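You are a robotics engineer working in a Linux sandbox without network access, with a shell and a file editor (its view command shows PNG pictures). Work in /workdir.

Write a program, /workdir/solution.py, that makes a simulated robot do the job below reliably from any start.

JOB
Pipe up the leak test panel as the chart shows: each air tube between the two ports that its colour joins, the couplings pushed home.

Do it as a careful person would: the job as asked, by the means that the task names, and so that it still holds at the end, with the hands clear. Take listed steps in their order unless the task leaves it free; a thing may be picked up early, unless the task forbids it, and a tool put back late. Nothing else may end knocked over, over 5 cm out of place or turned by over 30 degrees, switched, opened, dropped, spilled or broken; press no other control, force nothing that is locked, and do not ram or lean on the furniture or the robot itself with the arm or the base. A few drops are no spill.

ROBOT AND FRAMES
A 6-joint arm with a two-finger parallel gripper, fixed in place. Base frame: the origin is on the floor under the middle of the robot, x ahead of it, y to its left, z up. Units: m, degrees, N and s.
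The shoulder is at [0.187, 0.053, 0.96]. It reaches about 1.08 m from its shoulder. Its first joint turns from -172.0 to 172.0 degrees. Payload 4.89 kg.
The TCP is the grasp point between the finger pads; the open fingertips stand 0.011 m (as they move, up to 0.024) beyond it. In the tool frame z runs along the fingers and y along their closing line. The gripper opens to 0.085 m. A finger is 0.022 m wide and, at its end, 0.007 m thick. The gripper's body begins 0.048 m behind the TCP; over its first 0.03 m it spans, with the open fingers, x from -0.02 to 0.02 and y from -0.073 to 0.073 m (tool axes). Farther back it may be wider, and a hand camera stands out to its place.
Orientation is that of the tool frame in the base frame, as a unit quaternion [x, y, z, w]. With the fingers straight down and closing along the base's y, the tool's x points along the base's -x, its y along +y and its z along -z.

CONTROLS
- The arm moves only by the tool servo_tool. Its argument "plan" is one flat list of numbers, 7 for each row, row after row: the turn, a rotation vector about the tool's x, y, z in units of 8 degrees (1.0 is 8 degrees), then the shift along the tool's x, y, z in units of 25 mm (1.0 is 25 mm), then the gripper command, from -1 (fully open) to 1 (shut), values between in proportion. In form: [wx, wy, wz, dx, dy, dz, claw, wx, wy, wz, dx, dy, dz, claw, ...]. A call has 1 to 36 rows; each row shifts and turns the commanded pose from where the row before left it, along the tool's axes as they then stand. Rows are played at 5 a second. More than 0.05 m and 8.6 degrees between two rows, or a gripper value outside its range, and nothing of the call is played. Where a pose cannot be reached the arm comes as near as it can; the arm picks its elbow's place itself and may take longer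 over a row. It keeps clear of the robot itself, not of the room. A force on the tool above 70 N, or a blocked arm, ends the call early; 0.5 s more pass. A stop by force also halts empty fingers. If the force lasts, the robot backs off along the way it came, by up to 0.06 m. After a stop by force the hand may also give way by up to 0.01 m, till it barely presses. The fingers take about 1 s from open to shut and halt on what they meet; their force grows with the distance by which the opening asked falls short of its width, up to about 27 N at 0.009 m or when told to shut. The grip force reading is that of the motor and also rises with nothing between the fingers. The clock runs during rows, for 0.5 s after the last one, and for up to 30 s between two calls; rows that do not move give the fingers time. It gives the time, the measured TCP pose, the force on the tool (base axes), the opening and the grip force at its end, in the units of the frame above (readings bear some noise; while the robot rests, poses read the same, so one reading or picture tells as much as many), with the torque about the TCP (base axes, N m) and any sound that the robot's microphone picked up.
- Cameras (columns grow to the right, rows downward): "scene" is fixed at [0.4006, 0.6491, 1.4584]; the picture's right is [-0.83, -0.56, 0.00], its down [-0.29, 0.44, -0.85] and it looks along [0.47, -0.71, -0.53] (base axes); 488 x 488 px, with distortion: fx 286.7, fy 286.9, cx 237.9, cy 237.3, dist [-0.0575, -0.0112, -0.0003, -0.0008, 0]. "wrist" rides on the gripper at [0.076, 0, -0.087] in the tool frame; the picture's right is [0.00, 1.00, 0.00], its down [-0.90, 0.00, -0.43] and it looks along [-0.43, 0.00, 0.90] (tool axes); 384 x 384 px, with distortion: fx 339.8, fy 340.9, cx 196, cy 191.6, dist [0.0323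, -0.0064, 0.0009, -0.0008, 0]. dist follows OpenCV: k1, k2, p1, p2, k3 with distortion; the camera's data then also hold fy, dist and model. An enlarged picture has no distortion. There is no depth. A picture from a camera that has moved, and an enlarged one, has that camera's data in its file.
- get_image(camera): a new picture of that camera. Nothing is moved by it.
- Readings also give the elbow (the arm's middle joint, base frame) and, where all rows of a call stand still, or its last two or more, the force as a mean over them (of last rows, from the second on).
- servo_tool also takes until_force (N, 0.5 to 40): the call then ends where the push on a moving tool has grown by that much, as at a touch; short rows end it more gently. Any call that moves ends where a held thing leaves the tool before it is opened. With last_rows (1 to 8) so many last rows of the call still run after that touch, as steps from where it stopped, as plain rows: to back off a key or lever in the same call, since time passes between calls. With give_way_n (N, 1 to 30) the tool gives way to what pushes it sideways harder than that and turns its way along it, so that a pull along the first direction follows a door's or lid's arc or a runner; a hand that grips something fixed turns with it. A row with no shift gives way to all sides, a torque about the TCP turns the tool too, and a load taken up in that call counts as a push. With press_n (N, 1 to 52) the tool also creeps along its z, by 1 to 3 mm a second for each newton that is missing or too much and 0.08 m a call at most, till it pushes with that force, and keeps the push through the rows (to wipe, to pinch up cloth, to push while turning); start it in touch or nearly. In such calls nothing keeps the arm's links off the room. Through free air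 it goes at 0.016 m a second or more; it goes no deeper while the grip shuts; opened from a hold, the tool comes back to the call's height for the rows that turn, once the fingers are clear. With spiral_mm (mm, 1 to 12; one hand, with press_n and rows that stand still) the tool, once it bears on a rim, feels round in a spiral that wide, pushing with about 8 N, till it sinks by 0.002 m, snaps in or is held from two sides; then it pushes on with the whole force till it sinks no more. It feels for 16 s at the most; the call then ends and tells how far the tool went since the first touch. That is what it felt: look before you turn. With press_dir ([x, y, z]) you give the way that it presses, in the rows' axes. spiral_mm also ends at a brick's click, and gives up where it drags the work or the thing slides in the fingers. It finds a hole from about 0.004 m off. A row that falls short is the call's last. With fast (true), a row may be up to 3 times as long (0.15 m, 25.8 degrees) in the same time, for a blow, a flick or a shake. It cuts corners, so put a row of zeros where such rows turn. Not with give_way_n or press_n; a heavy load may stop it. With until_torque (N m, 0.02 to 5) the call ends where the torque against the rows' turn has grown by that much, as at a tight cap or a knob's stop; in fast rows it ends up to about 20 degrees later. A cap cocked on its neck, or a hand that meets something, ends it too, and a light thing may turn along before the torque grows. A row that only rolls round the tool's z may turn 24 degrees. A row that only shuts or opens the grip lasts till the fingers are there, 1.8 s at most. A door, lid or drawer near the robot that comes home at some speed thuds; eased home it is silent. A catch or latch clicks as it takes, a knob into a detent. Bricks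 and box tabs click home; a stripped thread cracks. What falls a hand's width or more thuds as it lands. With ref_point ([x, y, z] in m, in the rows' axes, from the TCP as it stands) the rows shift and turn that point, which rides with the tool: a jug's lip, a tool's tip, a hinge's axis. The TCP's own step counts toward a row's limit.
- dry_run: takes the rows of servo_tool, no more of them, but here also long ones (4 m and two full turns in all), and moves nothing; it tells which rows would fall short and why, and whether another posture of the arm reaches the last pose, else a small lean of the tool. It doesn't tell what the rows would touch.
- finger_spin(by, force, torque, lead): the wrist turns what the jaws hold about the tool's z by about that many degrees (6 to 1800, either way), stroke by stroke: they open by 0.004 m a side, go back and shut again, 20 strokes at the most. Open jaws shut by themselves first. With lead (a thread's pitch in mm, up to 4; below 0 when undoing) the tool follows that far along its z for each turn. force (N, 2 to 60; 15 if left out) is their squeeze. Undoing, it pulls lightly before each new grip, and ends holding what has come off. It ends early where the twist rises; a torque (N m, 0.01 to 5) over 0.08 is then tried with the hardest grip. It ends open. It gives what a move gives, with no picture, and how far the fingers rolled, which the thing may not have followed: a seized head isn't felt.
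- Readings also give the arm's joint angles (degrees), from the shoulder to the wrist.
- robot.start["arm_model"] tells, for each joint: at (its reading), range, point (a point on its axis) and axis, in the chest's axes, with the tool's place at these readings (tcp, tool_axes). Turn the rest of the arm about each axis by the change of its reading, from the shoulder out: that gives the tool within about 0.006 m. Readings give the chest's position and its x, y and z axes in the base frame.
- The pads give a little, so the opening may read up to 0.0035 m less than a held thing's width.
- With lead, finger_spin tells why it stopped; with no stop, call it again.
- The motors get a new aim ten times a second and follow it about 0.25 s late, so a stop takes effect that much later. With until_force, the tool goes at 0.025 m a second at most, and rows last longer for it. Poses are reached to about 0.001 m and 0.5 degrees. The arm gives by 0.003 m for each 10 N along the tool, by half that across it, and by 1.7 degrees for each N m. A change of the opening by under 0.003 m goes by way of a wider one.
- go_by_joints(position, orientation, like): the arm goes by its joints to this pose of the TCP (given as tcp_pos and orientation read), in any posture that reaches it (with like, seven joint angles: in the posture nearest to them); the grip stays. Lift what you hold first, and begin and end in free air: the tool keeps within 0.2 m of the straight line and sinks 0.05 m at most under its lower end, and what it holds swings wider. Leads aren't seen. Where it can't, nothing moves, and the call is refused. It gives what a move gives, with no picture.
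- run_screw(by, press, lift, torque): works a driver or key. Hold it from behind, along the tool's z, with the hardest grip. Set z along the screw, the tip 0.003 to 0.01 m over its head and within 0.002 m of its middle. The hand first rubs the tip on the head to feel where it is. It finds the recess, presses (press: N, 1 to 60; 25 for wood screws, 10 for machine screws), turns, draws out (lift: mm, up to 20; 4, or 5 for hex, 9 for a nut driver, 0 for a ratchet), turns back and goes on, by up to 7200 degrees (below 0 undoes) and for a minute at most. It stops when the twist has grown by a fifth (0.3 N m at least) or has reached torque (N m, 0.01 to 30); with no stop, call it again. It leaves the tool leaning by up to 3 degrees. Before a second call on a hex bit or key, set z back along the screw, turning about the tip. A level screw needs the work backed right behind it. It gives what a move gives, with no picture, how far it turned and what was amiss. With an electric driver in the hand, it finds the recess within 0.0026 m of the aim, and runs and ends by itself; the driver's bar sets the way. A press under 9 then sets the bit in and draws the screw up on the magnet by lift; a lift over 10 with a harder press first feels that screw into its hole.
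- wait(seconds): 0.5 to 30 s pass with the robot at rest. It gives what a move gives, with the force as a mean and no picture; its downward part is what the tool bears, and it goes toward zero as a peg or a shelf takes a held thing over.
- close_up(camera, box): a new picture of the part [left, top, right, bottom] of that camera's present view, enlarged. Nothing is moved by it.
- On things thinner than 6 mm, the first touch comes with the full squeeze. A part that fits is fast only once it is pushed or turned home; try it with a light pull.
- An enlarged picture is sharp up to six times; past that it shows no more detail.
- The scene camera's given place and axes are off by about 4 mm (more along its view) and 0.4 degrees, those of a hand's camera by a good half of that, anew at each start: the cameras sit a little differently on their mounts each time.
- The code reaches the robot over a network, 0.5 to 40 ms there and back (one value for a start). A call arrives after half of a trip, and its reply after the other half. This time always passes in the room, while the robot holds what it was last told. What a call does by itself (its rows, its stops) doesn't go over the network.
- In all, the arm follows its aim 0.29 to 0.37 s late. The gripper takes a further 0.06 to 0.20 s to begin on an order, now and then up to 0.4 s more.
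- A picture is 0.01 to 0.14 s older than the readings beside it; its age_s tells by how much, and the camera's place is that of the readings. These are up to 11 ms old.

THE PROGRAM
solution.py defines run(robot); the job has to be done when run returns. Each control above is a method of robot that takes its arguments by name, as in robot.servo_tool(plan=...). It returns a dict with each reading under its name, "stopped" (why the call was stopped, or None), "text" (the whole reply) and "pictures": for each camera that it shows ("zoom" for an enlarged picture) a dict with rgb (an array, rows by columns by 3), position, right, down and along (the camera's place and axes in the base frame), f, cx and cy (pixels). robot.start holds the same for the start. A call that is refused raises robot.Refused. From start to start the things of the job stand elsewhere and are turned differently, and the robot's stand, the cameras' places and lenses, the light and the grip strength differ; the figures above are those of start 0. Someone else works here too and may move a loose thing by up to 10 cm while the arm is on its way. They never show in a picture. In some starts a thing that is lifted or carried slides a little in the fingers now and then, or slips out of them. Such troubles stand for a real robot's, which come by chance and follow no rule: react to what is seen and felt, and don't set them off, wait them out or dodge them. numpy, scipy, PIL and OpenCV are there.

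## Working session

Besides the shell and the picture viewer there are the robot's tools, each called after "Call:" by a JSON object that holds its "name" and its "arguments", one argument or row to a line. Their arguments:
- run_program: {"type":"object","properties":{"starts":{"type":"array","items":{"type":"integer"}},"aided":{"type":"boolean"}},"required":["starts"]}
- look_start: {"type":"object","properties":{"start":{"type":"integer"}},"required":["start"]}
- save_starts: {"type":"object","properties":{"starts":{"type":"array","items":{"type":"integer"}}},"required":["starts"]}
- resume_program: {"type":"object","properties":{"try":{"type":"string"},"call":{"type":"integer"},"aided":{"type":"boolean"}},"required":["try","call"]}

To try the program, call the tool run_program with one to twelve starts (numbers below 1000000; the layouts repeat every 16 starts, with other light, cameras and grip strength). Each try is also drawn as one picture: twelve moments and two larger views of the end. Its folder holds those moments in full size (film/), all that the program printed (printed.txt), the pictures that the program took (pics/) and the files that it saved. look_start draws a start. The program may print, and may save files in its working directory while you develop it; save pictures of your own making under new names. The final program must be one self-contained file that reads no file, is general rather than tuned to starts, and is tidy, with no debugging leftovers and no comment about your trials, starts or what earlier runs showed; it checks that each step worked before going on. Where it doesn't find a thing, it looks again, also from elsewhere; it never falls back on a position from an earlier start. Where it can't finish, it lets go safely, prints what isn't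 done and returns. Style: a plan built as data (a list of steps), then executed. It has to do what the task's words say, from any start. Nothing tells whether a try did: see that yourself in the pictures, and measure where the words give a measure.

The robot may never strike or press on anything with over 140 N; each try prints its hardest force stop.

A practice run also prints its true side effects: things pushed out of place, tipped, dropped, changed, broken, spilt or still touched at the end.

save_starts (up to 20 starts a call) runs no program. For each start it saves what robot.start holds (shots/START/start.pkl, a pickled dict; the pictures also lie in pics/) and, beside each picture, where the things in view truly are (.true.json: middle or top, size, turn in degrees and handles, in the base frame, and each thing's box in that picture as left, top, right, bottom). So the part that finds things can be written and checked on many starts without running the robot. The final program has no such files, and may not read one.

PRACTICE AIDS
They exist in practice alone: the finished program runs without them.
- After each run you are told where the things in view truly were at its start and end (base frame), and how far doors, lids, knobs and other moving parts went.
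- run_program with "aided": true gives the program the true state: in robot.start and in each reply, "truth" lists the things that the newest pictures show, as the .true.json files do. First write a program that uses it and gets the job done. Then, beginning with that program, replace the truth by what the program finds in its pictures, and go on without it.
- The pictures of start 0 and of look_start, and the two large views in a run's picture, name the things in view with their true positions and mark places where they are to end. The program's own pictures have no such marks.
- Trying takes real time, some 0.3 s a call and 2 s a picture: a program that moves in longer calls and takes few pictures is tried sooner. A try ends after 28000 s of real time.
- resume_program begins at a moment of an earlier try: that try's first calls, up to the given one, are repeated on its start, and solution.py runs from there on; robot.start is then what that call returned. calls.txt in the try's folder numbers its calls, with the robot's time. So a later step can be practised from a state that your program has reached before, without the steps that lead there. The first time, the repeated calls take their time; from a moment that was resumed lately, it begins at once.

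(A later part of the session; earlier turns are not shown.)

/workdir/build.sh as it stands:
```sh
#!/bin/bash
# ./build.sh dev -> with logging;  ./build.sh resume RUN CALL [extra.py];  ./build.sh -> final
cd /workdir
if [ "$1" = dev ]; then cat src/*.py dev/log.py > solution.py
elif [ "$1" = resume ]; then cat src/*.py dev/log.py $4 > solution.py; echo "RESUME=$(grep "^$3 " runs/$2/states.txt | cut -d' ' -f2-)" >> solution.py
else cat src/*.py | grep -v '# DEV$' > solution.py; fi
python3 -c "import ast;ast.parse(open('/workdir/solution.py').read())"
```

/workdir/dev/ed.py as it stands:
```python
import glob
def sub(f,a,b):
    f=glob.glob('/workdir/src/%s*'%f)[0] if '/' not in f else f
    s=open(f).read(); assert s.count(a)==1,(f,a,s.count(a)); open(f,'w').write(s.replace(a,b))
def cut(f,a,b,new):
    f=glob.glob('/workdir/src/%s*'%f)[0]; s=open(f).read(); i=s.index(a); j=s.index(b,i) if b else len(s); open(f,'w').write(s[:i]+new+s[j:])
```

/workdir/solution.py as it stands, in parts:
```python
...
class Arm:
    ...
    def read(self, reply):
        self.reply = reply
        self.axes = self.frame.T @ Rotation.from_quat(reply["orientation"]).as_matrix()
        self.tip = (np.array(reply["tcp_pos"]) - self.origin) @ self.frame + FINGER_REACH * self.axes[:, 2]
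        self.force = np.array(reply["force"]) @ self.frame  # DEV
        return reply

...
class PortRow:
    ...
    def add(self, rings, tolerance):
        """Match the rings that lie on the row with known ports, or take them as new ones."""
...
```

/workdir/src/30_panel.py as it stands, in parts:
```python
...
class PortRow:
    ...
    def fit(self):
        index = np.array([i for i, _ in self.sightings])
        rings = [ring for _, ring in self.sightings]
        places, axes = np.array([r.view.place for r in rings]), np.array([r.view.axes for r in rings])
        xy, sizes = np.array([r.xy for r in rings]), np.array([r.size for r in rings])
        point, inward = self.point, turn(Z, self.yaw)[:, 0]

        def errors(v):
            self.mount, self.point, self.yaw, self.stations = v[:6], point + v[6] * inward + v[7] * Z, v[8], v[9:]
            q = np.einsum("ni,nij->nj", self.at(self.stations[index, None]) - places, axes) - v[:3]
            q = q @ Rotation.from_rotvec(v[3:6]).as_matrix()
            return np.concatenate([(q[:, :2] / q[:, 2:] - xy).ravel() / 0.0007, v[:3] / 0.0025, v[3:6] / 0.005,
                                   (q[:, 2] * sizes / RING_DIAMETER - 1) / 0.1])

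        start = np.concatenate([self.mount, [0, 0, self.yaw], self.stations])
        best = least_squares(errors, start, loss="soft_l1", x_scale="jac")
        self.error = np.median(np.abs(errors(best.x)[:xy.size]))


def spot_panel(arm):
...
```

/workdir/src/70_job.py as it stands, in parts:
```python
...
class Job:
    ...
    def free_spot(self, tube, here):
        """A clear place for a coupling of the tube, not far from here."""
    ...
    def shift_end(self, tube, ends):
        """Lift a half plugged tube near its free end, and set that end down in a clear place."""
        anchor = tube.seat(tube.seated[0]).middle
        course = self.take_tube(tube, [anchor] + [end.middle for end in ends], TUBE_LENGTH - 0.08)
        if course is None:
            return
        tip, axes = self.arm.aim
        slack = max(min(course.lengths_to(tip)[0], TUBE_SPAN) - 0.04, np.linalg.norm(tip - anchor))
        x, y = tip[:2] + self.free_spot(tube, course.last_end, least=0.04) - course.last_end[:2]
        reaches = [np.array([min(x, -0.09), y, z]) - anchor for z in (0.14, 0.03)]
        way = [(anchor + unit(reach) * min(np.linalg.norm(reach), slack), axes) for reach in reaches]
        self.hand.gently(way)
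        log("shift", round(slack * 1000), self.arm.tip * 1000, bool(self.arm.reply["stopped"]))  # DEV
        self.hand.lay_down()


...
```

```bash
cd /workdir; cat src/50_coupling.py src/60_grasp.py
```

```text
# ---------------------------------------------------------------- finding couplings

@dataclass(eq=False)
class Coupling:
    """A coupling by the middle of its coloured body and the way that its spigot points."""
    colour: int
    middle: np.ndarray
    axis: np.ndarray
    score: float = 0.0

    def at(self, offset):
        return self.middle + offset * self.axis

    @property
    def yaw(self):
        return heading(self.axis)

    @property
    def tilt(self):
        return np.degrees(np.arcsin(self.axis[2]))

    @property
    def axes(self):
        return turn(Z, self.yaw) @ turn(Y, -self.tilt)


def body_rims():
    """Points on the three rims whose hull is a coupling's coloured body."""
    angles = np.linspace(0, 2 * np.pi, 48, endpoint=False)
    half = BODY_LENGTH / 2
    rims = ((-half, TAIL_RADIUS), (TAPER_LENGTH - half, BODY_RADIUS), (half, BODY_RADIUS))
    return np.array([(s, r * np.cos(a), r * np.sin(a)) for s, r in rims for a in angles])


BODY_RIMS = body_rims()

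# Probes for a coupling: places along and across its axis (mm), whether they show its colour, weight.
PROBES = (
    ([(s, t) for s in (-9, -3, 3, 9) for t in (-4.5, 0, 4.5)], True, 3.0),
    ([(14, -5), (14, 0), (14, 5)], True, 1.0),
    ([(-14, 0), (-19, 0), (-23, 0)], True, 1.0),
    ([(s, t) for s in (-8, 2, 12) for t in (-10, 10)], False, 1.0),
    ([(-18, -7), (-18, 7), (-22, -6), (-22, 6)], False, 0.7),
    ([(20, -4), (20, 0), (20, 4), (24, 0), (29, 0), (33, 0)], False, 1.3),
)


def shape_scores(views, colour, middles, axes):
    """How well couplings at these poses would match the colour's outline in the views (0 to 1)."""
    spots = np.concatenate([spots for spots, _, _ in PROBES]) / 1000
    wanted = np.concatenate([[shows] * len(spots) for spots, shows, _ in PROBES])
    weights = np.concatenate([[weight / len(spots)] * len(spots) for spots, _, weight in PROBES])
    good, total = np.zeros(len(middles)), np.zeros(len(middles))
    for view in views:
        across = np.cross(axes, unit(middles - view.place))
        sine = np.maximum(np.linalg.norm(across, axis=1, keepdims=True), 0.3)
        along = spots[:, 0] + (spots[:, 0] > BODY_LENGTH / 2) * BODY_RADIUS * np.sqrt(np.abs(1 / sine ** 2 - 1))
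        labels = view.label_at(middles[:, None] + along[..., None] * axes[:, None]
                               + spots[:, 1:] * (across / sine)[:, None])
        seen = labels != HIDDEN
        match = np.where(wanted & (labels >= 0) & (labels != colour), 0.6, (labels == colour) == wanted)
        good += (match * seen) @ weights
        total += seen @ weights
    return (good + 1.0) / (total + 2.0)


def outline_edges(view, likeness, coupling, span):
    """Points of the body on its outline, their normals in the picture and the edge found next to each."""
    axes = coupling.axes
    pixels = view.project(coupling.middle + BODY_RIMS @ axes.T)
    hull = cv2.convexHull(pixels.astype(np.float32), returnPoints=False)[:, 0]
    hull = np.append(hull, hull[0])
    arc = np.concatenate([[0], np.cumsum(np.linalg.norm(np.diff(pixels[hull], axis=0), axis=1))])
    stops = np.linspace(0, arc[-1], 72, endpoint=False)
    points = np.column_stack([np.interp(stops, arc, column) for column in BODY_RIMS[hull].T])
    pixels = view.project(coupling.middle + points @ axes.T)
    normals = unit((np.roll(pixels, -1, 0) - np.roll(pixels, 1, 0))[:, ::-1] * (1, -1))
    normals *= np.sign(((pixels - pixels.mean(0)) * normals).sum(1, keepdims=True))
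    scale = view.f[0] / ((coupling.middle - view.place) @ view.axes[:, 2])
    offsets = np.arange(-1, 1.001, 1 / 16) * max(span * scale, 1.6)
    slope = 0
    for shift in (-0.8, 0.8):
        line = pixels[:, None] + (offsets + shift)[:, None] * normals[:, None]
        slope = slope - np.sign(shift) * map_coordinates(likeness, (line[..., 1], line[..., 0]), order=1,
                                                          mode="nearest")
    peak = np.argmax(slope * (1 - 0.3 * (offsets / offsets[-1]) ** 2), axis=1)
    strength = slope[np.arange(len(peak)), peak]
    crest = np.maximum(slope - 0.7 * strength[:, None], 0) * (np.abs(offsets - offsets[peak, None]) < 2) + 1e-9
    edges = pixels + (crest @ offsets / crest.sum(1))[:, None] * normals
    across = unit(np.cross(coupling.axis, coupling.middle - view.place)) @ axes
    on_tube = (points[:, 0] < 0) & (np.abs(points @ across) < 0.003)
    usable = (strength > 6) & (peak > 0) & (peak < len(offsets) - 1) & ~on_tube
    return points, normals / scale, edges, usable


def fit_coupling(views, guess, shifts=(0.004, 0.004, 0.004), turns=(15, 15), spans=(0.003, 0.002, 0.0012), held=False):
    """Fit the body's outline to the edges in the views; the score is the share of it that agrees.

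    The unknowns are the shifts along, across and up, the turns sideways and up (the arguments tell
    how large they may be), and a margin by which blur shrinks the outline.
    """
    pictures = [cv2.GaussianBlur(view.likeness(guess.colour), (0, 0), 0.8) for view in views]
    limits = np.array([*shifts, *turns, 0.00005 if held else 0.0005])
    change, base = np.zeros(6), guess.axes

    def posed(v):
        v = v * limits
        return Coupling(guess.colour, guess.middle + base @ v[:3], unit(base @ [1, *np.radians(v[3:5])]))

    def misses(v):
        coupling = posed(v)
        axes = coupling.axes
        return np.concatenate([((view.project(coupling.middle + points @ axes.T) - edges) * normals).sum(1)
                               for view, points, normals, edges in matches]) + v[5] * limits[5]

    for span in spans:
        coupling, matches, tried = posed(change), [], 0
        for view, picture in zip(views, pictures):
            points, normals, edges, usable = outline_edges(view, picture, coupling, span)
            labels = view.label_at(coupling.middle + points @ coupling.axes.T)
            free = np.isin(labels, (PLAIN, BLACK, guess.colour)) | held
            tried += free.sum()
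            matches.append((view, points[usable & free], normals[usable & free], edges[usable & free]))
        change = least_squares(lambda v: np.concatenate([np.arcsinh(misses(v) / 0.0003) / 2, v]), change,
                               max_nfev=12).x
    result = posed(change)
    result.score = np.sum(np.abs(misses(change)) < 0.0008) / max(tried, 36)
    return result


def views_of(views, point):
    return [view for view in views if view.label_at(point) != HIDDEN]


def thick_spots(view, colour):
    """Rays to the places where the colour is too wide for a tube."""
    mask = cv2.morphologyEx((view.labels == colour).astype(np.uint8), cv2.MORPH_CLOSE, np.ones((3, 3)))
    crossed = cv2.morphologyEx(mask, cv2.MORPH_CLOSE, np.ones((9, 9))) & (view.labels >= 0)
    width = cv2.distanceTransform(mask | crossed, cv2.DIST_L2, 5)
    rows, columns = np.nonzero((width >= cv2.dilate(width, np.ones((5, 5))) - 0.6) & (width > 3))
    if not len(rows):
        return np.zeros((0, 3))
    rays = view.rays(np.column_stack([columns, rows]))
    radii = width[rows, columns] / view.f[0] * (BODY_RADIUS - view.place[2]) / rays[:, 2]
    return rays[(radii > 0.0047) & (radii < 0.018)]


def find_couplings(views, colour):
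    """All couplings of a colour that at least two views show, the surest first."""
    heights = np.array([0.007, 0.011, 0.016, 0.022, 0.029, 0.037, 0.046, 0.056])[:, None, None]
    spots = []
    for view in views:
        rays = thick_spots(view, colour)
        spots.append((view.place + rays * (heights - view.place[2]) / rays[:, 2:]).reshape(-1, 3))
    grid = np.array([0.002, 0.002, 0.001])
    spots = np.unique(np.round(np.concatenate(spots) / grid), axis=0) * grid
    spots = spots[spots[:, 0] < -BODY_RADIUS]
    labels = np.array([view.label_at(spots) for view in views])
    spots = spots[((labels >= 0).sum(0) >= 2) & ((labels == PLAIN).sum(0) < (labels == colour).sum(0) / 1.9)]
    directions = np.array([turn(Z, yaw) @ turn(Y, tilt) @ X for tilt in (0, -25, 25, -50, 50)
                           for yaw in range(0, 360, 12 if abs(tilt) < 40 else 24)])
    found = []
    while len(spots):
        near = np.linalg.norm(spots[:, :2] - spots[0, :2], axis=1) < 0.04
        group, spots = spots[near], spots[~near]
        group = group[::1 + len(group) // 200]
        middles, axes = np.repeat(group, len(directions), 0), np.tile(directions, (len(group), 1))
        above = middles[:, 2] > 0.005 + 0.012 * np.abs(axes[:, 2])
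        middles, axes = middles[above], axes[above]
        seen_by = [view for view in views if (view.label_at(group) != HIDDEN).any()]
        scores = shape_scores(seen_by, colour, middles, axes)
        while scores.max() > 0.72:
            best = np.argmax(scores)
            found.append(Coupling(colour, middles[best], axes[best], scores[best]))
            scores[np.linalg.norm(middles[:, :2] - middles[best, :2], axis=1) < 0.012] = 0
    couplings = []
    for guess in sorted(found, key=lambda c: -c.score)[:6]:
        if any(overlap(guess, other) for other in couplings):
            continue
        seen_by = views_of(views, guess.middle)
        fitted = fit_coupling(seen_by, guess)
        shape = shape_scores(seen_by, colour, fitted.middle[None], fitted.axis[None])[0]
        fitted.parts = (guess.score, shape, fitted.score, len(seen_by))  # DEV
        if shape > 0.76 and fitted.score > 0.45 and not any(overlap(fitted, other) for other in couplings):
            fitted.score = shape + 0.3 * fitted.score
            couplings.append(fitted)
    return sorted(couplings, key=lambda c: -c.score)


def overlap(one, other):
    along, side, up = (one.middle - other.middle) @ other.axes
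    return abs(along) < 0.025 and abs(side) < 0.009 and abs(up) < 0.02


def tube_cloud(views, middle, radius=0.045, top=0.07, cell=0.002):
    """The points round a place that show one tube colour in all views, and their colours."""
    steps = np.arange(-radius, radius, cell)
    points = np.stack(np.meshgrid(middle[0] + steps, middle[1] + steps, np.arange(0.001, top, cell)), -1)
    points = points[points[..., 0] < np.where(points[..., 2] > 0.026, -0.02, -0.004)]
    labels = np.zeros((0, len(points)), int)
    for view in views:
        labels = np.vstack([labels, view.label_at(points)])
        keep = labels[-1] != PLAIN
        points, labels = points[keep], labels[:, keep]
    votes = np.array([(labels == colour).sum(0) for colour in range(len(COLOURS))])
    keep = votes.max(0) >= np.maximum(2, 0.6 * votes.sum(0))
    return points[keep], votes.argmax(0)[keep]


def clearance(spots, cloud):
    """How far these places are from the nearest point of the cloud, seen from above."""
    return cKDTree(np.vstack([cloud, X])[:, :2]).query(spots)[0]


class Course:
    """The points of a tube, measured along its length from each of its known ends.

    It is best gripped at the given length from the first end.
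    """

    def __init__(self, points, ends, grip_at):
        self.points = np.unique(np.round(points / 0.003), axis=0) * 0.003
        self.tree = cKDTree(self.points)
        gaps = self.tree.sparse_distance_matrix(self.tree, 0.03, output_type="coo_matrix").tocsr()
        self.links = gaps.multiply(gaps.astype(bool) - (gaps > 0.008)).maximum(minimum_spanning_tree(gaps))
        if not ends:
            crowd = self.tree.query_ball_point(self.points, 0.06, return_length=True)
            ends = [self.farthest(self.points[np.argmax(crowd)])]
        self.ends = ends
        self.lengths = np.array([self.lengths_from(end) for end in ends])
        wanted = np.array([grip_at, TUBE_LENGTH - grip_at])[:len(ends), None]
        self.misfits = np.abs(np.minimum(self.lengths, 1) - wanted).mean(0)

    def lengths_from(self, place):
        distance, nearest = self.tree.query(place)
        return distance + dijkstra(self.links, directed=False, indices=nearest)

    def farthest(self, place):
        return self.points[np.argmax(np.nan_to_num(self.lengths_from(place), posinf=0))]

    def lengths_to(self, place):
        return self.lengths[:, self.tree.query(place)[1]]

    def misfit(self, place):
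        return self.misfits[self.tree.query(place)[1]] - self.misfits.min()

    @property
    def grip_place(self):
        return self.points[np.argmin(self.misfits)]

    @property
    def last_end(self):
        return self.ends[1] if len(self.ends) > 1 else self.farthest(self.ends[0])


# ---------------------------------------------------------------- choosing a grasp

CARRY_HEIGHT = 0.075
MAX_HAND_YAW = 130


def finger_section(depth):
    """Half width and thickness of a finger at this distance behind its tip."""
    return (np.where(depth < 0.035, FINGER_WIDTH / 2, 0.02),
            np.interp(depth, (0, 0.003, 0.006, 0.02, 0.04, 0.07), (FINGER_THICKNESS, 0.008, 0.013, 0.018, 0.03, 0.05)))


@cache
def hand_shell(gap):
    """Points on the outside of the fingers, the gripper, the camera and the wrist, from the tip in tool axes."""
    points = []
    for depth in np.arange(0, 0.1, 0.005):
        half, thickness = finger_section(depth)
        points += [(x * half, side * (gap / 2 + y * thickness), -depth)
                   for x in (-1, -0.5, 0, 0.5, 1) for y in (0, 0.33, 0.67, 1) for side in (-1, 1)]
    for radius, depth in ((0.042, 0.105), (0.042, 0.15), (0.05, 0.2), (0.06, 0.26), (0.06, 0.32)):
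        points += [(radius * np.cos(a), radius * np.sin(a), -depth) for a in np.radians(np.arange(0, 360, 30))]
    points += [(-0.06, y, -depth) for y in (-0.02, 0.02) for depth in (0.125, 0.15)]
    points += [CAMERA_PLACE + (x, y, z) for x in (-0.015, 0.025) for y in (-0.016, 0.016) for z in (-0.03, 0.008)]
    return np.array(points)


@dataclass
class Fixture:
    """All that is rigid: the table, the panel with its chart, and the couplings seated at these ports."""
    half_width: float
    seated: list

    def holds_any(self, points):
        x, y, z = points.T
        height = np.select([x > 0.055, x > -0.002, x > -PLATE_LIP - 0.001], [0.6, 0.16, 0.009], 0)
        if np.any(z < np.where(np.abs(y) < self.half_width, height, 0) - 0.0001):
            return True
        _, y, z = points[x > -BODY_LENGTH - 0.004].T
        return any(np.any(np.hypot(y - port, z - PORT_HEIGHT) < 0.011) for port in self.seated)


@dataclass(eq=False)
class Grasp:
    """The fingers come down along way_in to the landing, open to the gap, slide to the tip and shut."""
    axes: np.ndarray
    way_in: np.ndarray
    landing: np.ndarray
    landing_gap: float
    tip: np.ndarray
    gap: float
    cost: float
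    plugs: bool = False

    def above(self, distance):
        return self.landing - distance * self.way_in

    @property
    def hover(self):
        return self.above(max(0.03, CARRY_HEIGHT - self.landing[2]) / -self.way_in[2])

    @property
    def slides(self):
        return np.linalg.norm(self.tip - self.landing) > 0.001

    def descent(self):
        return [self.above(distance) for distance in np.arange(0.07, -0.001, -0.005)]

    def slide(self):
        return np.linspace(self.landing, self.tip, 8 if self.slides else 0)

    def swept(self):
        stops = [(tip, self.landing_gap) for tip in self.descent()[::2]] + [(tip, self.gap) for tip in self.slide()]
        return np.concatenate([tip + hand_shell(gap) @ self.axes.T for tip, gap in stops])

    def meets(self, cloud, tips, gap):
        """Which points come to lie in the fingers, in their ends, and between them at the last stop."""
        x, y, z = np.moveaxis((cloud - np.reshape(tips, (-1, 1, 3))) @ self.axes, -1, 0)
        half, thickness = finger_section(-z)
        level = (z < 0.0005) & (np.abs(x) < half + 0.001)
        inside = level & (np.abs(y) > gap / 2 - 0.001) & (np.abs(y) < gap / 2 + thickness)
        in_ends = inside & (np.abs(y) < gap / 2 + FINGER_THICKNESS) & (z > -0.025)
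        between = level & (np.abs(y) < gap / 2) & (z > -0.04)
        return inside.any(0), in_ends.any(0), between[-1]

    def clash(self, cloud):
        """About how many millimetres of other tubes the fingers would land on or pinch; brushing counts less."""
        brushed, trodden, pinched = self.meets(cloud, self.descent(), self.landing_gap)
        weights = np.select([trodden | pinched, brushed], [1.0, 0.15], 0)
        if self.slides:
            brushed, _, pinched = self.meets(cloud, self.slide(), self.gap)
            weights = np.maximum(weights, np.select([pinched, brushed], [0.12, 0.04], 0))
        order = np.argsort(-weights)[:np.count_nonzero(weights)]
        _, firsts = np.unique(np.round(cloud[order, :2] / 0.002) @ (1, 1j), return_index=True)
        return 0.8 * weights[order][firsts].sum()

    def resembles(self, other):
        return np.linalg.norm(self.landing - other.landing) < 0.011 and np.linalg.norm(self.tip - other.tip) < 0.02


def strangers(coupling, cloud, colours):
    """The cloud without the coupling itself and the start of its own tube."""
    along, side, up = ((cloud - coupling.middle) @ coupling.axes).T
    own = (colours == coupling.colour) & (along > -0.075) & (along < NOSE) \
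        & (np.abs(side) < np.interp(along, (-0.035, -0.025), (0.008, 0.011)))
    inside = (np.abs(along) < 0.016) & (np.hypot(side, up) < BODY_RADIUS + 0.0005)
    under = (np.abs(along) < 0.02) & (np.abs(side) < BODY_RADIUS) & (up < 0)
    return cloud[~(own | inside | under)]


def above_table(tip, axes, gap, room=0.0006):
    drop = FINGER_WIDTH / 2 * abs(axes[2, 0]) + (gap / 2 + FINGER_THICKNESS) * abs(axes[2, 1])
    return np.array([tip[0], tip[1], max(tip[2], drop + room)])


# The choices for a grasp on a coupling, each with its price.
PITCHES = {20: 0, 30: 2, 0: 1, 45: 3, -15: 3}
GAPS = {0.026: 0, 0.020: 0.7}
OFFSETS = {0: 0, -0.004: 1.5, -0.009: 4, 0.008: 1, 0.015: 3}
SLIDES = {0: 0, -0.012: 2, -0.022: 3, 0.012: 2.5, 0.022: 3, 0.032: 3.5, 0.045: 4, 0.06: 5}
REGRASP_PRICE = 7


def coupling_grasps(coupling):
    """All grasps on a coupling; those that don't suit the ports serve to lay it down somewhere better."""
    grasps = []
    for reverse, pitch in product((False, True), PITCHES):
        yaw = wrap(coupling.yaw + 180 * reverse)
        lean = pitch + (-coupling.tilt if reverse else coupling.tilt)
        if abs(yaw) > MAX_HAND_YAW:
            continue
        axes = hand_axes(yaw, np.clip(lean, -20, 50))
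        for gap, offset, slide in product(GAPS, OFFSETS, SLIDES):
            room = 0.0015 if slide else 0.0006
            tip, landing = (above_table(coupling.at(s) - 0.004 * coupling.axes[:, 2], axes, gap, room)
                            for s in (offset - 0.002 * (slide > 0.02), offset + slide))
            landing_gap = 0.003 if offset + slide > NOSE + 0.015 else gap
            plugs = not reverse and 20 <= pitch <= 30 and offset <= 0 and -20 <= lean <= 50
            cost = PITCHES[pitch] + GAPS[gap] + OFFSETS[offset] + SLIDES[slide] + REGRASP_PRICE * (not plugs) + reverse
            grasps += [Grasp(axes, way_in, landing, landing_gap, tip, gap, cost, plugs) for way_in in (-Z, axes[:, 2])]
    return grasps


def tube_grasps(own, course):
    """Grasps on the plain stretches of the tube that these points show."""
    grasps = []
    for point in own[np.unique(np.round(own / (0.005, 0.005, 0.02)), axis=0, return_index=True)[1]]:
        near = own[np.linalg.norm(own - point, axis=1) < 0.013]
        if len(near) < 20:
            continue
        middle = near.mean(0)
        spread, ways = np.linalg.eigh(np.cov(near[:, :2].T))
        if spread[0] > 0.0022 ** 2 or spread[1] < 0.005 ** 2:
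            continue
        yaw = (heading(ways[:, 1]) + 90) % 180 - 90
        _, side, up = ((own - middle) @ turn(Z, yaw)).T
        rest = own[(np.abs(side) > 0.006) | (np.abs(up) > 0.012)]
        for pitch in (0, 25) if middle[2] > 0.012 else (0,):
            axes = hand_axes(yaw, pitch)
            tip = above_table(middle - 0.01 * Z, axes, 0.018)
            grasp = Grasp(axes, -Z, tip, 0.018, tip, 0.018, 0.05 * pitch + 200 * course.misfit(middle))
            grasp.cost += grasp.clash(rest)
            grasps.append(grasp)
    return grasps


def rank_grasps(grasps, cloud, fixture, failed=()):
    """Yield the grasps that keep clear of the fixture, the least obstructed first."""
    queue = [(grasp.cost, False, i) for i, grasp in enumerate(grasps)]
    heapq.heapify(queue)
    while queue:
        _, judged, i = heapq.heappop(queue)
        grasp = grasps[i]
        if judged:
            yield grasp
        elif not fixture.holds_any(grasp.swept()):
            grasp.cost += grasp.clash(cloud) + 10 * sum(grasp.resembles(other) for other in failed)
            heapq.heappush(queue, (grasp.cost, True, i))


def draw_back(coupling, grasp, cloud):
    """How far a gripped coupling has to go backward to have nothing over its nose."""
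    along, side, up = ((cloud - coupling.middle) @ coupling.axes).T
    over = (np.abs(side) < 0.008) & (up > 0.003) & (along > (grasp.landing - coupling.middle) @ coupling.axis)
    return max(0.008, NOSE + 0.008 - along[over].min(initial=1), coupling.at(NOSE)[0] + 0.012)
```

```bash
cd /workdir; cat src/65_plan.py src/66_watch.py src/68_hand.py dev/log.py
```

```text
# ---------------------------------------------------------------- the plan

@dataclass(eq=False)
class Tube:
    """An air tube, the y of its two ports, and those of them that hold its couplings."""
    colour: int
    ports: list
    seated: list = field(default_factory=list)

    @property
    def name(self):
        return COLOURS[self.colour]

    @property
    def open_ports(self):
        return [port for port in self.ports if port not in self.seated]

    @property
    def centre(self):
        return np.mean(self.ports)

    def seat(self, port):
        return Coupling(self.colour, np.array([-BODY_LENGTH / 2, port, PORT_HEIGHT]), X)


@dataclass
class Step:
    """One of the job's actions, "lay_out", "plug_end" or "inspect", and the tube that it is for."""
    action: str
    tube: Tube


def build_plan(tubes, cloud, colours):
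    """The steps that are left to do, given how the tubes lie on the table."""
    plan = []
    for tube in tube_order([tube for tube in tubes if tube.open_ports], cloud, colours):
        if not tube.seated:
            plan.append(Step("lay_out", tube))
        plan += [Step("plug_end", tube) for _ in tube.open_ports]
    return plan + [Step("inspect", tube) for tube in sorted(tubes, key=lambda tube: tube.centre)]


def tube_order(tubes, cloud, colours):
    """The order in which few loose tubes lie before the ports that are worked on, and few loops hem them in."""
    in_the_way = {}
    for first, later in permutations(tubes, 2):
        in_front = np.abs(cloud[colours == later.colour, 1] - first.centre) < np.ptp(first.ports) / 2 + 0.02
        in_the_way[first, later] = in_front.sum() / max(len(in_front), 1)

    def cost(order):
        hemmed_in = sum(all(any(min(first.ports) < port < max(first.ports) for first in order[:i])
                            for port in tube.ports) for i, tube in enumerate(order))
        return 2 * hemmed_in + sum(in_the_way[pair] for pair in combinations(order, 2))

    return min(permutations(tubes), key=cost)


def first_end_cost(tube, port, coupling, partner, cloud):
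    """The price of starting a tube this way: for crossing its legs, and dragging or pushing the other end."""
    side = np.sign(coupling.at(-0.03)[1] - partner.at(-0.03)[1])
    crosses = side * (port - tube.centre) < 0
    push = np.clip(0.15 - side * (port - partner.middle[1]), 0, 0.2)
    drift = np.linspace(partner.middle, partner.middle - side * (0.01 + 0.6 * push) * Y, 5)
    crowding = np.maximum(0.035 - clearance(drift[:, :2], cloud), 0).mean()
    drag = max(0, np.linalg.norm(tube.seat(port).middle - partner.middle) - TUBE_SPAN)
    return 15 * crosses + 50 * push + 300 * crowding + 300 * drag


def laying_places(tube, hang, cloud, half_width):
    """Places and headings for the pair of couplings of a tube that is laid out, the best first.

    The pair lies to one side of the port that gets the first end, with extra room on that side,
    where the other end will swing.
    """
    options = product(np.arange(-0.22, -0.09, 0.015), tube.centre + np.arange(-0.18, 0.181, 0.015),
                      range(-60, 61, 15), (-1, 1))
    x, y, yaws, sides = np.array(list(options)).T
    middles = np.column_stack([x, y])
    ahead = np.column_stack([np.cos(np.radians(yaws)), np.sin(np.radians(yaws))])
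    aside = sides[:, None] * ahead[:, ::-1] * (-1, 1)
    zone = [middles + a * ahead + b * aside for a, b in product((-0.02, 0, 0.02), np.linspace(-0.05, 0.07, 9))]
    room = np.minimum(clearance(np.array(zone), cloud), 0.02).mean(0)
    beside = sides * (y - tube.centre) + np.ptp(tube.ports) / 2
    bends = middles - (hang - NOSE) * ahead
    excess = np.array([np.hypot(x, beside + 0.03) - TUBE_SPAN + 0.02, -TABLE_DEPTH - bends[:, 0],
                       np.abs(bends[:, 1]) - half_width])
    merit = room - 0.04 * np.hypot(x + 0.12, beside - 0.12) - 0.00004 * np.abs(yaws) - np.maximum(excess, 0).sum(0)
    return [(np.array([x[i], y[i], 0]), yaws[i]) for i in np.argsort(-merit)[:200:5]]


# ---------------------------------------------------------------- watching the table

class Watch:
    """Keeps pictures of the table up to date and finds the tubes and their couplings in them."""

    def __init__(self, arm):
        self.arm = arm
        self.pictures = {}
        self.fresh = set()
        self.ghosts = []
        self.cloud, self.colours = np.zeros((0, 3)), np.zeros(0, int)

    @property
    def views(self):
        return list(self.pictures.values())

    def outdate(self, *ys):
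        self.fresh = {(x, y) for x, y in self.fresh if not min(ys) - 0.25 < y < max(ys) + 0.25}

    def get_ready(self):
        tip = self.arm.aim[0]
        if tip[2] < 0.105:
            self.arm.move((min(tip[0], -0.06), tip[1], 0.12))
        if abs(self.arm.yaw) > 60:
            self.arm.move((min(tip[0], -0.1), tip[1], 0.13), hand_axes(0, 10))
        self.arm.gap = MAX_GAP

    def overview(self, thorough=False):
        """Renew the outdated pictures; if thorough, all of them, and add the front of the table."""
        ys = [round(0.1 * i, 1) for i in range(-5, 6)][::1 if self.arm.tip[1] < 0 else -1]
        stations = [(-0.12, y) for y in ys]
        self.pictures = {station: self.pictures[station] for station in stations if station in self.fresh}
        if thorough:
            self.pictures = {}
            stations += [(-0.27, y) for y in ys[::-1]]
        self.fresh = set(self.pictures)
        if self.fresh == set(stations):
            return
        self.get_ready()
        for x, y in stations:
            if (x, y) not in self.fresh:
                self.arm.face(np.array([x, y, 0]), 0.34, 0, (8, -12)[round(10 * y) % 2] - 12 * (x < -0.2))
                self.pictures[x, y] = self.arm.look()
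                self.fresh.add((x, y))
        if self.arm.gains is None:
            self.arm.gains = np.median([view.gains for view in self.views], axis=0)
        parts = [tube_cloud(self.views, np.array([-0.2, y]), 0.2, top=0.053, cell=0.003) for y in (-0.4, 0, 0.4)]
        self.cloud, self.colours = map(np.concatenate, zip(*parts))

    def close_views(self, place, slants=((-40, 12), (0, -10), (40, 12)), box=(90, 86, 302, 298)):
        self.get_ready()
        views = []
        for yaw, pitch in slants:
            self.arm.face(np.array([min(place[0], -0.045), place[1], place[2]]), 0.25, yaw, pitch)
            views.append(self.arm.look(box))
        return views

    def points_of(self, tube):
        return self.cloud[self.colours == tube.colour]

    def points_beside(self, tube):
        return self.cloud[self.colours != tube.colour]

    @staticmethod
    def unplugged(views, tube):
        return [coupling for coupling in find_couplings(views, tube.colour)
                if all(np.linalg.norm(coupling.middle - tube.seat(port).middle) > 0.018 for port in tube.seated)]

    def loose(self, tube):
        """The tube's couplings that are still to be plugged, as far as the overview shows them."""
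        found = [coupling for coupling in self.unplugged(self.views, tube)
                 if not any(ghost.colour == tube.colour and overlap(coupling, ghost) for ghost in self.ghosts)]
        return found[:len(tube.open_ports)]

    def find_ends(self, tube):
        """The tube's loose couplings as they lie now; if one is missing, the whole table is looked over."""
        for thorough in (False, True):
            self.overview(thorough)
            ends = self.loose(tube)
            if len(ends) == len(tube.open_ports):
                break
        return ends

    def confirm(self, tube, coupling):
        """The coupling as a close look shows it, or None, and the views."""
        self.outdate(coupling.middle[1])
        views = self.close_views(coupling.middle)
        found = self.unplugged(views, tube)
        nearest = min(found, key=lambda other: np.linalg.norm(other.middle - coupling.middle), default=None)
        if nearest is None or np.linalg.norm(nearest.middle - coupling.middle) > 0.025:
            self.ghosts.append(coupling)
            return None, views
        return nearest, views

    def view_from_hover(self):
        return self.arm.look((70, 0, 322, 252))

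    def coupling_stayed(self, coupling):
        view = self.view_from_hover()
        if view.label_at(coupling.middle) == HIDDEN:
            return True
        now = fit_coupling([view], coupling, shifts=(0.001, 0.001, 0.001), turns=(3, 3))
        log("hover", round(now.score, 2), (now.middle - coupling.middle) * 1000)  # DEV
        return now.score > 0.3 and np.linalg.norm(now.middle - coupling.middle) < 0.003

    def tube_stayed(self, colour, points):
        labels = self.view_from_hover().label_at(points)
        log("hover", round(np.sum(labels == colour) / max(np.sum(labels != HIDDEN), 1), 2), np.array([np.sum(labels != HIDDEN)]))  # DEV
        return np.sum(labels == colour) >= 0.35 * np.sum(labels != HIDDEN)

    def in_port(self, seat):
        """The coupling that sits in this seat or part of the way out of it, or None."""
        for options in (dict(slants=((0, -10),)), {}):
            views = self.close_views(seat.middle, **options)
            fits = [fit_coupling(views, Coupling(seat.colour, seat.at(-out), X), shifts=(0.004, 0.001, 0.0003),
                                 turns=(2, 1), spans=(0.0015, 0.001)) for out in np.arange(0, SPIGOT_LENGTH, 0.002)]
            seen = max(fits, key=lambda fit: fit.score)
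            shape = shape_scores(views, seat.colour, seen.middle[None], seen.axis[None])[0]
            log("seated", COLOURS[seat.colour], len(views), round(seen.score, 2), round(shape, 2), (seen.middle - seat.middle) * 1000)  # DEV
            if seen.score > (0.5 if options else 0.3) and shape > 0.7:
                return Coupling(seat.colour, seat.at(seen.middle[0] - seat.middle[0]), X)
        return None


# ---------------------------------------------------------------- handling

PLUG_PITCHES = (14, 42)
COUPLING_GAPS = (0.012, 0.0152)
TUBE_GAP = 0.0055
TOUCH_FORCE = 4
SNAG_FORCE = 5.5
ENTRY_FORCE = 7
PUSH_FORCE = 17


class Hand:
    """Picks couplings and tubes up, carries them, and plugs them in or lays them down."""

    def __init__(self, arm):
        self.arm = arm
        self.held = None

    @property
    def holds_coupling(self):
        return COUPLING_GAPS[0] < self.arm.reply["finger_gap"] < COUPLING_GAPS[1]

    def note_hold(self, coupling):
        """Keep the coupling's pose in the tool's axes."""
        arm = self.arm
        self.held = Coupling(coupling.colour, (coupling.middle - arm.tip) @ arm.axes,
                             unit(coupling.axis @ arm.axes * (1, 0, 1)))

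    @property
    def level_pitch(self):
        """The hand's pitch at which the held coupling is level."""
        return np.degrees(np.arctan(-self.held.axis[2] / self.held.axis[0]))

    def pose_for(self, x, y, z):
        """The hand's pose that holds the coupling level and square to the panel, with its shoulder here."""
        axes = hand_axes(0, self.level_pitch)
        return np.array([x, y, z]) - axes @ self.held.at(BODY_LENGTH / 2), axes

    def gently(self, poses, step=0.005, force=TOUCH_FORCE):
        return self.arm.follow(poses, step=step, until_force=force)

    @staticmethod
    def approach(grasp):
        halfway = hand_axes(heading(-grasp.axes[:, 0]) / 2, 10)
        return [(np.array([min(grasp.hover[0], -0.075), grasp.hover[1], grasp.hover[2] + 0.035]), halfway),
                (grasp.hover + 0.02 * Z, grasp.axes), (grasp.hover, grasp.axes)]

    def can_take(self, grasp):
        return self.arm.can_reach(self.approach(grasp) + [(grasp.landing, grasp.axes), (grasp.tip, grasp.axes)])

    def hover(self, grasp):
        return self.arm.follow(self.approach(grasp), gap=grasp.gap)

    def close_on(self, grasp):
        """From the hover, go to the grasp and shut the fingers; False if something is in their way."""
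        arm = self.arm
        arm.place(grasp.hover, gap=grasp.landing_gap)
        if arm.place(grasp.above(0.018), step=0.005, until_force=TOUCH_FORCE):
            self.gently([(grasp.landing, grasp.axes)], step=0.0015)
        log("down", (arm.tip - grasp.landing) * 1000, bool(arm.reply["stopped"]))  # DEV
        if np.linalg.norm(arm.tip - grasp.landing) > 0.005:
            return False
        if grasp.slides:
            lift = (arm.tip[2] - grasp.landing[2] + 0.0015) * Z if arm.reply["stopped"] else 0
            arm.move(grasp.landing + lift)
            arm.grip(grasp.gap)
            self.gently([(grasp.tip + lift, grasp.axes), (grasp.tip, grasp.axes)], step=0.002)
            log("slide", (arm.tip - grasp.tip) * 1000, bool(arm.reply["stopped"]))  # DEV
        arm.grip(0)
        log("gap", arm.reply["finger_gap"])  # DEV
        return True

    def back_out(self, grasp):
        """Open the fingers and go back the way they came."""
        self.arm.grip(grasp.gap)
        if grasp.slides and self.arm.tip[2] < grasp.tip[2] + 0.005:
            self.gently([(grasp.landing + 0.002 * Z, grasp.axes)])
        self.arm.move(grasp.hover, grasp.axes, step=0.008)

    def lift(self, coupling, grasp, back):
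        """Draw the gripped coupling backward by this much, then take it up to the carrying height."""
        self.note_hold(coupling)
        self.held.middle[1] = 0
        raised = self.arm.aim[0] + 0.005 * Z
        clear = raised - back * unit(coupling.axis * (1, 1, 0))
        way = [(tip, grasp.axes) for tip in (raised, clear, clear + grasp.hover - grasp.landing)]
        return self.gently(way, force=SNAG_FORCE) and self.holds_coupling

    def carry(self, x, y, axes):
        return self.gently([(np.array([x, y, CARRY_HEIGHT]), axes)], step=0.01, force=SNAG_FORCE)

    def check_hold(self):
        """See how the coupling sits in the fingers now; tell whether it can be plugged in like that."""
        arm = self.arm
        view = arm.look((126, 176, 266, 316))
        guess = Coupling(self.held.colour, arm.tip + arm.axes @ self.held.middle, arm.axes @ self.held.axis)
        fits = [fit_coupling([view], Coupling(guess.colour, guess.at(shift), guess.axes @ turn(Y, tilt)[:, 0]),
                             shifts=(0.004, 0.002, 0.0001), turns=(0.3, 3), spans=(0.003, 0.0015, 0.0007), held=True)
                for shift, tilt in product(np.linspace(-0.012, 0.012, 7), (0, -14, 14))]
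        seen = max(fits, key=lambda fit: fit.score - 8 * np.linalg.norm(fit.middle - guess.middle)
                   - 0.008 * abs(fit.tilt - guess.tilt))
        log("hold", round(seen.score, 2), (seen.middle - guess.middle) * 1000, round(seen.tilt - guess.tilt, 1), true_error(arm, seen))  # DEV
        if seen.score > 0.3:
            self.note_hold(seen)
        ahead = self.held.middle @ self.held.axis
        return self.holds_coupling and PLUG_PITCHES[0] < self.level_pitch < PLUG_PITCHES[1] and -0.004 < ahead < 0.014

    def enter(self, port):
        """Bring the spigot half way into the port, feeling round for the hole if it meets the rim."""
        arm = self.arm
        way = [self.pose_for(-0.034, port, CARRY_HEIGHT), self.pose_for(-SPIGOT_LENGTH - 0.007, port, PORT_HEIGHT)]
        if not (self.gently(way) and arm.place(*self.pose_for(-SPIGOT_LENGTH - 0.005, port, PORT_HEIGHT))):
            return False
        inside = self.pose_for(-SPIGOT_LENGTH / 2, port, PORT_HEIGHT)[0]
        arm.move(inside, step=0.001, until_force=ENTRY_FORCE)
        log("enter", (arm.tip - inside) * 1000, arm.force, bool(arm.reply["stopped"]))  # DEV
        if self.holds_coupling and arm.tip[0] < inside[0] - 0.0035:
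            arm.follow([arm.aim] * 3, press_n=8, spiral_mm=4, press_dir=[float(v) for v in X @ arm.aim[1]])
            log("spiral", (arm.tip - inside) * 1000, arm.force, arm.reply.get("heard"))  # DEV
            arm.aim = (arm.tip, arm.aim[1])
        return self.holds_coupling and arm.tip[0] > inside[0] - 0.004

    def push_home(self, port):
        """Push the coupling in; tell whether it was heard to snap in at the right depth."""
        arm = self.arm
        home = self.pose_for(0, port, PORT_HEIGHT)[0][0]
        snapped = arm.heard("snap")
        arm.move(arm.aim[0] + (home + 0.01 - arm.aim[0][0]) * X, step=0.001, until_force=PUSH_FORCE)
        log("push", (arm.tip - self.pose_for(0, port, PORT_HEIGHT)[0]) * 1000, arm.force, arm.reply.get("heard"), bool(arm.reply["stopped"]))  # DEV
        return (snapped or arm.heard("snap")) and abs(arm.tip[0] - home) < 0.003

    def holds_fast(self):
        """Try with a light pull whether the port holds the coupling."""
        arm = self.arm
        deepest = arm.tip[0]
        gave = arm.move(arm.aim[0] + (deepest - 0.006 - arm.aim[0][0]) * X, step=0.0007, until_force=TOUCH_FORCE)
        log("pull", round((arm.tip[0] - deepest) * 1000, 1), arm.force, not gave)  # DEV
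        return self.holds_coupling and not gave and arm.tip[0] > deepest - 0.0015

    def withdraw(self):
        """Take the coupling back from a port that it didn't go into; False if it sticks there."""
        tip, axes = self.arm.aim
        way = [(np.array([min(tip[0], -0.045), *tip[1:]]), axes), (np.array([-0.07, tip[1], CARRY_HEIGHT]), axes)]
        return self.gently(way, step=0.001, force=ENTRY_FORCE)

    def let_go(self):
        arm = self.arm
        arm.grip(max(arm.reply["finger_gap"], 0.006) + 0.01)
        tip, axes = arm.aim
        arm.move(tip + axes[:, 2] * max(0.095 - tip[2], 0.02) / axes[2, 2], step=0.01)
        self.held = None

    def lay_down(self):
        """Lower whatever is in the fingers onto the table, and let go of it."""
        tip, axes = self.arm.aim
        if not self.arm.lost_hold and (self.held is None or self.holds_coupling):
            x = min(tip[0], -0.03 - 0.5 * tip[2])
            self.gently([(above_table((x, tip[1], 0), axes, 0.026, room=0.002), axes)], step=0.003)
        self.let_go()




import pickle, sys
np.set_printoptions(precision=1,suppress=True,linewidth=200)
_look=Arm.look
_n=[0]
TAG=['']
def log(*a):
    if a[0]=='row': a=[x.round(4).tolist() if isinstance(x,np.ndarray) else x for x in a]
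    print(*a,file=open('log.txt','a'))
def true_error(arm,k):
    T=[t for t in (arm.robot.last_truth or []) if t['name']==COLOURS[k.colour]+' coupling']
    E=[((k.at(0.0065)-(np.array(t['centre'])-arm.origin)@arm.frame)@k.axes*1000,t['tilt']) for t in T]
    E=[e for e in E if np.linalg.norm(e[0])<15]
    return 'TRUE %s %s'%E[0] if E else ''
def look(self,box=None):
    v=_look(self,box)
    _n[0]+=1; v.n=_n[0]
    who=TAG[0] or sys._getframe(1).f_code.co_name
    ok,png=cv2.imencode('.png',np.round(v.rgb/v.gains).astype(np.uint8))
    pickle.dump(dict(png=png,gains=v.gains,place=v.place,axes=v.axes,f=v.f,centre=v.centre,dist=v.dist,tip=self.tip,hand=self.axes,gap=self.reply['finger_gap'],origin=self.origin,frame=self.frame,truth=getattr(self.robot,'last_truth',None)),open('v%03d_%s.pkl'%(_n[0],who.strip('<>')),'wb'))
    return v
Arm.look=look
class Spy:
    def __init__(s,r): s._r=r; s.start=r.start; s.Refused=r.Refused; s.last_truth=None; s.calls=0
    def __getattr__(s,k):
        f=getattr(s._r,k)
        def g(**a):
            s.calls+=1
            o=f(**a)
            if 'truth' in o: s.last_truth=o['truth']
            if o['stopped'] and 'as much as was asked' not in o['stopped']: log('  !stop',s.calls,o['stopped'][:150])
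            if o.get('heard') and o['heard']!='snap': log('  !heard',s.calls,o['heard'])
            if k=='servo_tool' and ('short' in o['text']): log('  !short',s.calls,[l for l in o['text'].split('\n') if 'short' in l][0][:200])
            return o
        return g
RESUME=None
def describe(g,k):
    rel=np.degrees(np.arcsin(g.axes[:,2]@k.axis))
    return 'G(c%.1f p%d off%d sl%d gap%d/%d %s)'%(g.cost,round(rel),round((g.tip-k.middle)@k.axis*1000),round((g.landing-g.tip)@k.axis*1000),g.landing_gap*1000,g.gap*1000,'' if g.plugs else 'RELOC')
def checkpoint(job,plan,step):
    a=job.arm
    st=dict(origin=a.origin.tolist(),frame=a.frame.tolist(),mount=a.mount.tolist(),tubes=[(t.colour,[float(p) for p in t.ports],[float(p) for p in t.seated]) for t in job.tubes],plan=[(s.action,s.tube.colour) for s in plan[[id(s) for s in plan].index(id(step)):]])
    print(a.robot.calls,repr(st),file=open('states.txt','a'))
    log('CP',a.robot.calls,step.action,step.tube.name,'v%d'%_n[0])
def resume(arm):
    arm.set_frame(np.array(RESUME['origin']),np.array(RESUME['frame'])); arm.mount=np.array(RESUME['mount'])
    arm.gap=arm.reply['finger_gap']
    job=Job(arm,[Tube(*s) for s in RESUME['tubes']])
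    if 'experiment' in globals(): return experiment(job)
    job.execute([Step(a,job.tubes[c]) for a,c in RESUME['plan']])
    if any(t.open_ports for t in job.tubes): job.execute(job.make_plan())
    job.free_hand()
    print("open", [t.name for t in job.tubes if t.open_ports])
```

```bash
cd /workdir/dev; python3 - <<'E'
from ed import *
sub('70','self.free_spot(tube, course.last_end, least=0.04)','self.free_spot(tube, course.last_end)')
sub('30','''        best = least_squares(errors, start, loss="soft_l1", x_scale="jac")
        self.error = np.median(np.abs(errors(best.x)[:xy.size]))
''','''        best = least_squares(errors, start, loss="soft_l1", x_scale="jac")
        self.error = np.median(np.abs(errors(best.x)[:xy.size]))  # DEV
        adopt(best.x)
''')
sub('30','''        def errors(v):
            self.mount, self.point, self.yaw, self.stations = v[:6], point + v[6] * inward + v[7] * Z, v[8], v[9:]
''','''        def adopt(v):
            self.mount, self.point, self.yaw, self.stations = v[:6], point + v[6] * inward + v[7] * Z, v[8], v[9:]

        def errors(v):
            adopt(v)
''')
E
cd ..; for m in pylint pyflakes mypy pyright; do python3 -c "import $m" 2>&1 | tail -1; done; python3 dev/s.py '016_*' | cut -c1-220
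```

```text
ModuleNotFoundError: No module named 'pylint'
ModuleNotFoundError: No module named 'pyflakes'
ModuleNotFoundError: No module named 'mypy'
ModuleNotFoundError: No module named 'pyright'
== 016_start32
   ok |PUR<-100,-143,0>213
132 plug_end purple v39 port -0.264 at<-112,-143,7> 14 0 Gc3.0 p20 off0 sl0 gap26/26 hov0.92 dn<0,1,0> F g206
156 plug_end purple v43 port -0.264 at<-112,-146,7> 16 0 Gc3.4 p20 off0 sl12 gap26/26 hov0.93 dn<1,-1,0> F slide <1,0,1> F g141 hold 0.54 <-4,0,0> -1.2 park <-120,-213> 0
   ok pur
263 plug_end purple v65 port -0.202 at<-159,-68,8> 61 -6 Gc6.1 p20 off-2 sl61 gap3/26 hov1.0 dn<0,0,0> F slide <0,1,1> F g
309 plug_end purple v75 port -0.202 at<-183,-100,9> 90 -7 Gc11.2 p-20 off15 sl0 gap26/26 RELOC take <-183,-174,3> <-187,-182,1>, 0.7, <inf,88> hov0.6 dn<0,0,0> F g027 
== 016_start36
   ok |PUR pur pur |ORA ora ora |BLA<-130,405,0>197 bla/sl-22 bla |GRE<-115,-34,0>195 gre gre |YEL<-130,-100,-15>213 yel yel/sl-22 |RED<-130,126,0>198 red red/sl-12 |BLU<-130,349,0>200 blu blu/sl-12
1092 inspect purple v236 seated purple 1 0.93 0.89 <-1,0,0> seated purple 1 0.92 0.88 <-1,0,0> press Gc5.0 p20 off0 sl0 gap20/20 dn<-1,0,-1> F g137 push<-1,0,0> None T seated purple 1 0.92 0.88 <-1,0,0>
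1137 inspect red v246 seated red 1 0.92 0.9 <-1,0,0> seated red 1 0.92 0.9 <-2,0,0> press Gc0.0 p20 off0 sl0 gap26/26 dn<1,-1,0> F g14 push<-1,0,0> None T seated red 1 0.92 0.9 <-1,0,0>
1169 inspect blue v252 seated blue 1 0.92 0.82 <-1,0,0> press Gc0.0 p20 off0 sl0 gap26/26 dn<-1,1,0> F g139 push<-1,0,0> None T seated blue 1 0.92 0.81 <-1,0,0> seated blue 1 0.86 0.8 <-1,0,0>
   seated n=18 min fit 0.64 shape 0.76 dx -1.6
== 016_start37
   ok |BLA<-115,345,0>196 bla bla |GRE<-115,-34,0>214 gre gre |PUR<-115,-143,0>195 pur pur |YEL<-130,-85,0>206 yel yel/sl-12 |RED<-145,111,-60>213 red red |ORA<-130,-334,0>200
959 plug_end orange v219 port -0.162 at<-150,-277,7> -1 -1 Gc6.8 p20 off-4 sl-22 gap20/20 hov0.92 dn<0,1,0> F slide <1,-1,0> F g141 hold 0.69 <0,0,0> -1.4 enter<-7,2,1> T spiral<2,2,-1> None push<1,1,-1> snap T pull-0.1 
   ok ora |BLU<-115,214,0>197 blu blu
1229 inspect red v273 seated red 1 0.91 0.9 <0,0,0> seated red 1 0.92 0.88 <-1,0,0> press Gc0.0 p20 off0 sl0 gap26/26 dn<-1,0,0> F g136 push<-1,0,0> None T seated red 1 0.93 0.9 <-1,0,0>
1261 inspect blue v279 seated blue 1 0.88 0.81 <-1,0,0> seated blue 1 0.93 0.83 <-1,0,0> press Gc0.0 p20 off0 sl0 gap26/26 dn<1,-1,0> F g14 push<-1,0,0> None T seated blue 1 0.91 0.82 <-1,0,0>
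   seated n=23 min fit 0.67 shape 0.74 dx -1.4
== 016_start38
   ok |PUR pur pur/sl-12 |ORA<-115,-334,0>201 ora ora/sl-22 |BLA<-115,345,0>207 bla/sl24 bla |GRE<-115,-34,0>198 gre gre |YEL<-130,-100,0>197 yel yel/sl-12 |RED<-145,111,-15>195 red red/sl-12 |BLU<-130,199,0>198 blu blu/
   seated n=14 min fit 0.69 shape 0.76 dx -0.6
== 016_start39
   ok |BLA<-115,345,0>198 bla bla |GRE<-115,-34,0>223 gre gre/sl-12 |YEL<-130,-100,0>199 yel yel/sl-12 |RED<-130,111,-30>198 red red |BLU<-130,199,0>203 blu blu/sl24 |PUR pur pur |ORA<-115,-334,0>196 ora ora/sl-12
1158 inspect red v252 seated red 1 0.91 0.9 <0,0,0> seated red 1 0.93 0.88 <-1,0,0> press Gc0.0 p20 off0 sl0 gap26/26 dn<-1,0,0> F g139 push<-1,0,0> None T seated red 1 0.91 0.9 <-1,0,0>
   seated n=16 min fit 0.72 shape 0.78 dx -1.3
== 016_start46
   ok |BLA<-145,135,60>210 |BLA<-145,135,45>225 bla
231 plug_end black v60 port 0.224 at<-140,31,7> -44 -1 Gc7.5 p20 off-2 sl62 gap3/26 take <-171,99,6> <-172,98,1>, 0.1, <inf,82> hov0.62 dn<-1,0,-1> F g026 
```

```bash
cd /workdir; cat > dev/sig.py <<'E'
import ast,sys,builtins
src=open('/workdir/solution.py').read(); tree=ast.parse(src)
funcs={};meths={};classes={};attrs=set()
for n in tree.body:
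    if isinstance(n,ast.FunctionDef): funcs[n.name]=(n,0)
    if isinstance(n,ast.ClassDef):
        classes[n.name]=n
        for m in n.body:
            if isinstance(m,ast.FunctionDef):
                decs=[ast.unparse(d) for d in m.decorator_list]
                attrs.add(m.name)
                if m.name=='__init__': funcs[n.name]=(m,1)
                meths.setdefault(m.name,[]).append((m,0 if 'staticmethod' in decs else 1,any('property' in d for d in decs)))
            if isinstance(m,ast.AnnAssign): attrs.add(m.target.id)
for n in ast.walk(tree):
    if isinstance(n,ast.Attribute) and isinstance(n.ctx,ast.Store): attrs.add(n.attr)
def ok(call,f,skip):
    a=f.args; names=[x.arg for x in a.args][skip:]; nreq=len(names)-len(a.defaults)
    star=any(isinstance(x,ast.Starred) for x in call.args); dstar=any(k.arg is None for k in call.keywords)
    kws=[k.arg for k in call.keywords if k.arg]
    if not a.vararg and len(call.args)>len(names): return 'too many'
    for k in kws:
        if k not in names and not a.kwarg: return 'bad kw '+k
        if k in names[:len(call.args)] and not star: return 'dup '+k
    if not star and not dstar:
        for i,nm in enumerate(names[:nreq]):
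            if i>=len(call.args) and nm not in kws: return 'missing '+nm
called=set()
for n in ast.walk(tree):
    if isinstance(n,ast.Call):
        if isinstance(n.func,ast.Name) and n.func.id in funcs:
            r=ok(n,*funcs[n.func.id])
            if r: print(n.lineno,n.func.id,r)
        if isinstance(n.func,ast.Attribute):
            called.add(id(n.func))
            if n.func.attr in meths:
                rs=['is property' if p else ok(n,m,s) for m,s,p in meths[n.func.attr]]
                if all(rs): print(n.lineno,ast.unparse(n.func),rs)
unknown=set()
for n in ast.walk(tree):
    if isinstance(n,ast.Attribute):
        root=n
        while isinstance(root,ast.Attribute): root=root.value
        if isinstance(root,ast.Name) and root.id in('np','cv2','Rotation','heapq'): continue
        if n.attr not in attrs: unknown.add(n.attr)
        elif n.attr in meths and id(n) not in called and not any(p for _,_,p in meths[n.attr]): print(n.lineno,'uncalled',ast.unparse(n))
print(sorted(unknown))
import symtable
top=symtable.symtable(src,'s','exec'); G={s.get_name() for s in top.get_symbols() if s.is_assigned() or s.is_imported() or s.is_namespace()}
def walk(t):
    for s in t.get_symbols():
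        if s.is_global() and s.get_name() not in G and not hasattr(builtins,s.get_name()): print('undefined',t.get_name(),s.get_name())
    for c in t.get_children(): walk(c)
walk(top)
E
./build.sh; python3 dev/sig.py; cd dev; python3 top.py 016_start32:263,309; cp ../view/m.png ../view/a.png; python3 top.py 016_start46:231
```

```text
1075 self.fresh.add ['missing tolerance']
84 uncalled self.place
317 uncalled self.view.place
99 uncalled self.place
128 uncalled self.place
579 uncalled view.place
142 uncalled self.place
360 uncalled r.view.place
376 uncalled ring.view.place
389 uncalled r.view.place
555 uncalled view.place
590 uncalled view.place
644 uncalled view.place
377 uncalled ring.view.place
654 uncalled view.place
142 uncalled self.place
360 uncalled r.view.place
654 uncalled view.place
['Refused', 'T', 'all', 'any', 'append', 'argmax', 'as_matrix', 'as_rotvec', 'astype', 'close_up', 'copy', 'dry_run', 'get', 'get_image', 'index', 'items', 'join', 'max', 'maximum', 'mean', 'min', 'most_common', 'multiply', 'query', 'query_ball_point', 'ravel', 'reshape', 'servo_tool', 'shape', 'sparse_distance_matrix', 'start', 'sum', 'tocsr', 'values', 'wait', 'x']
```

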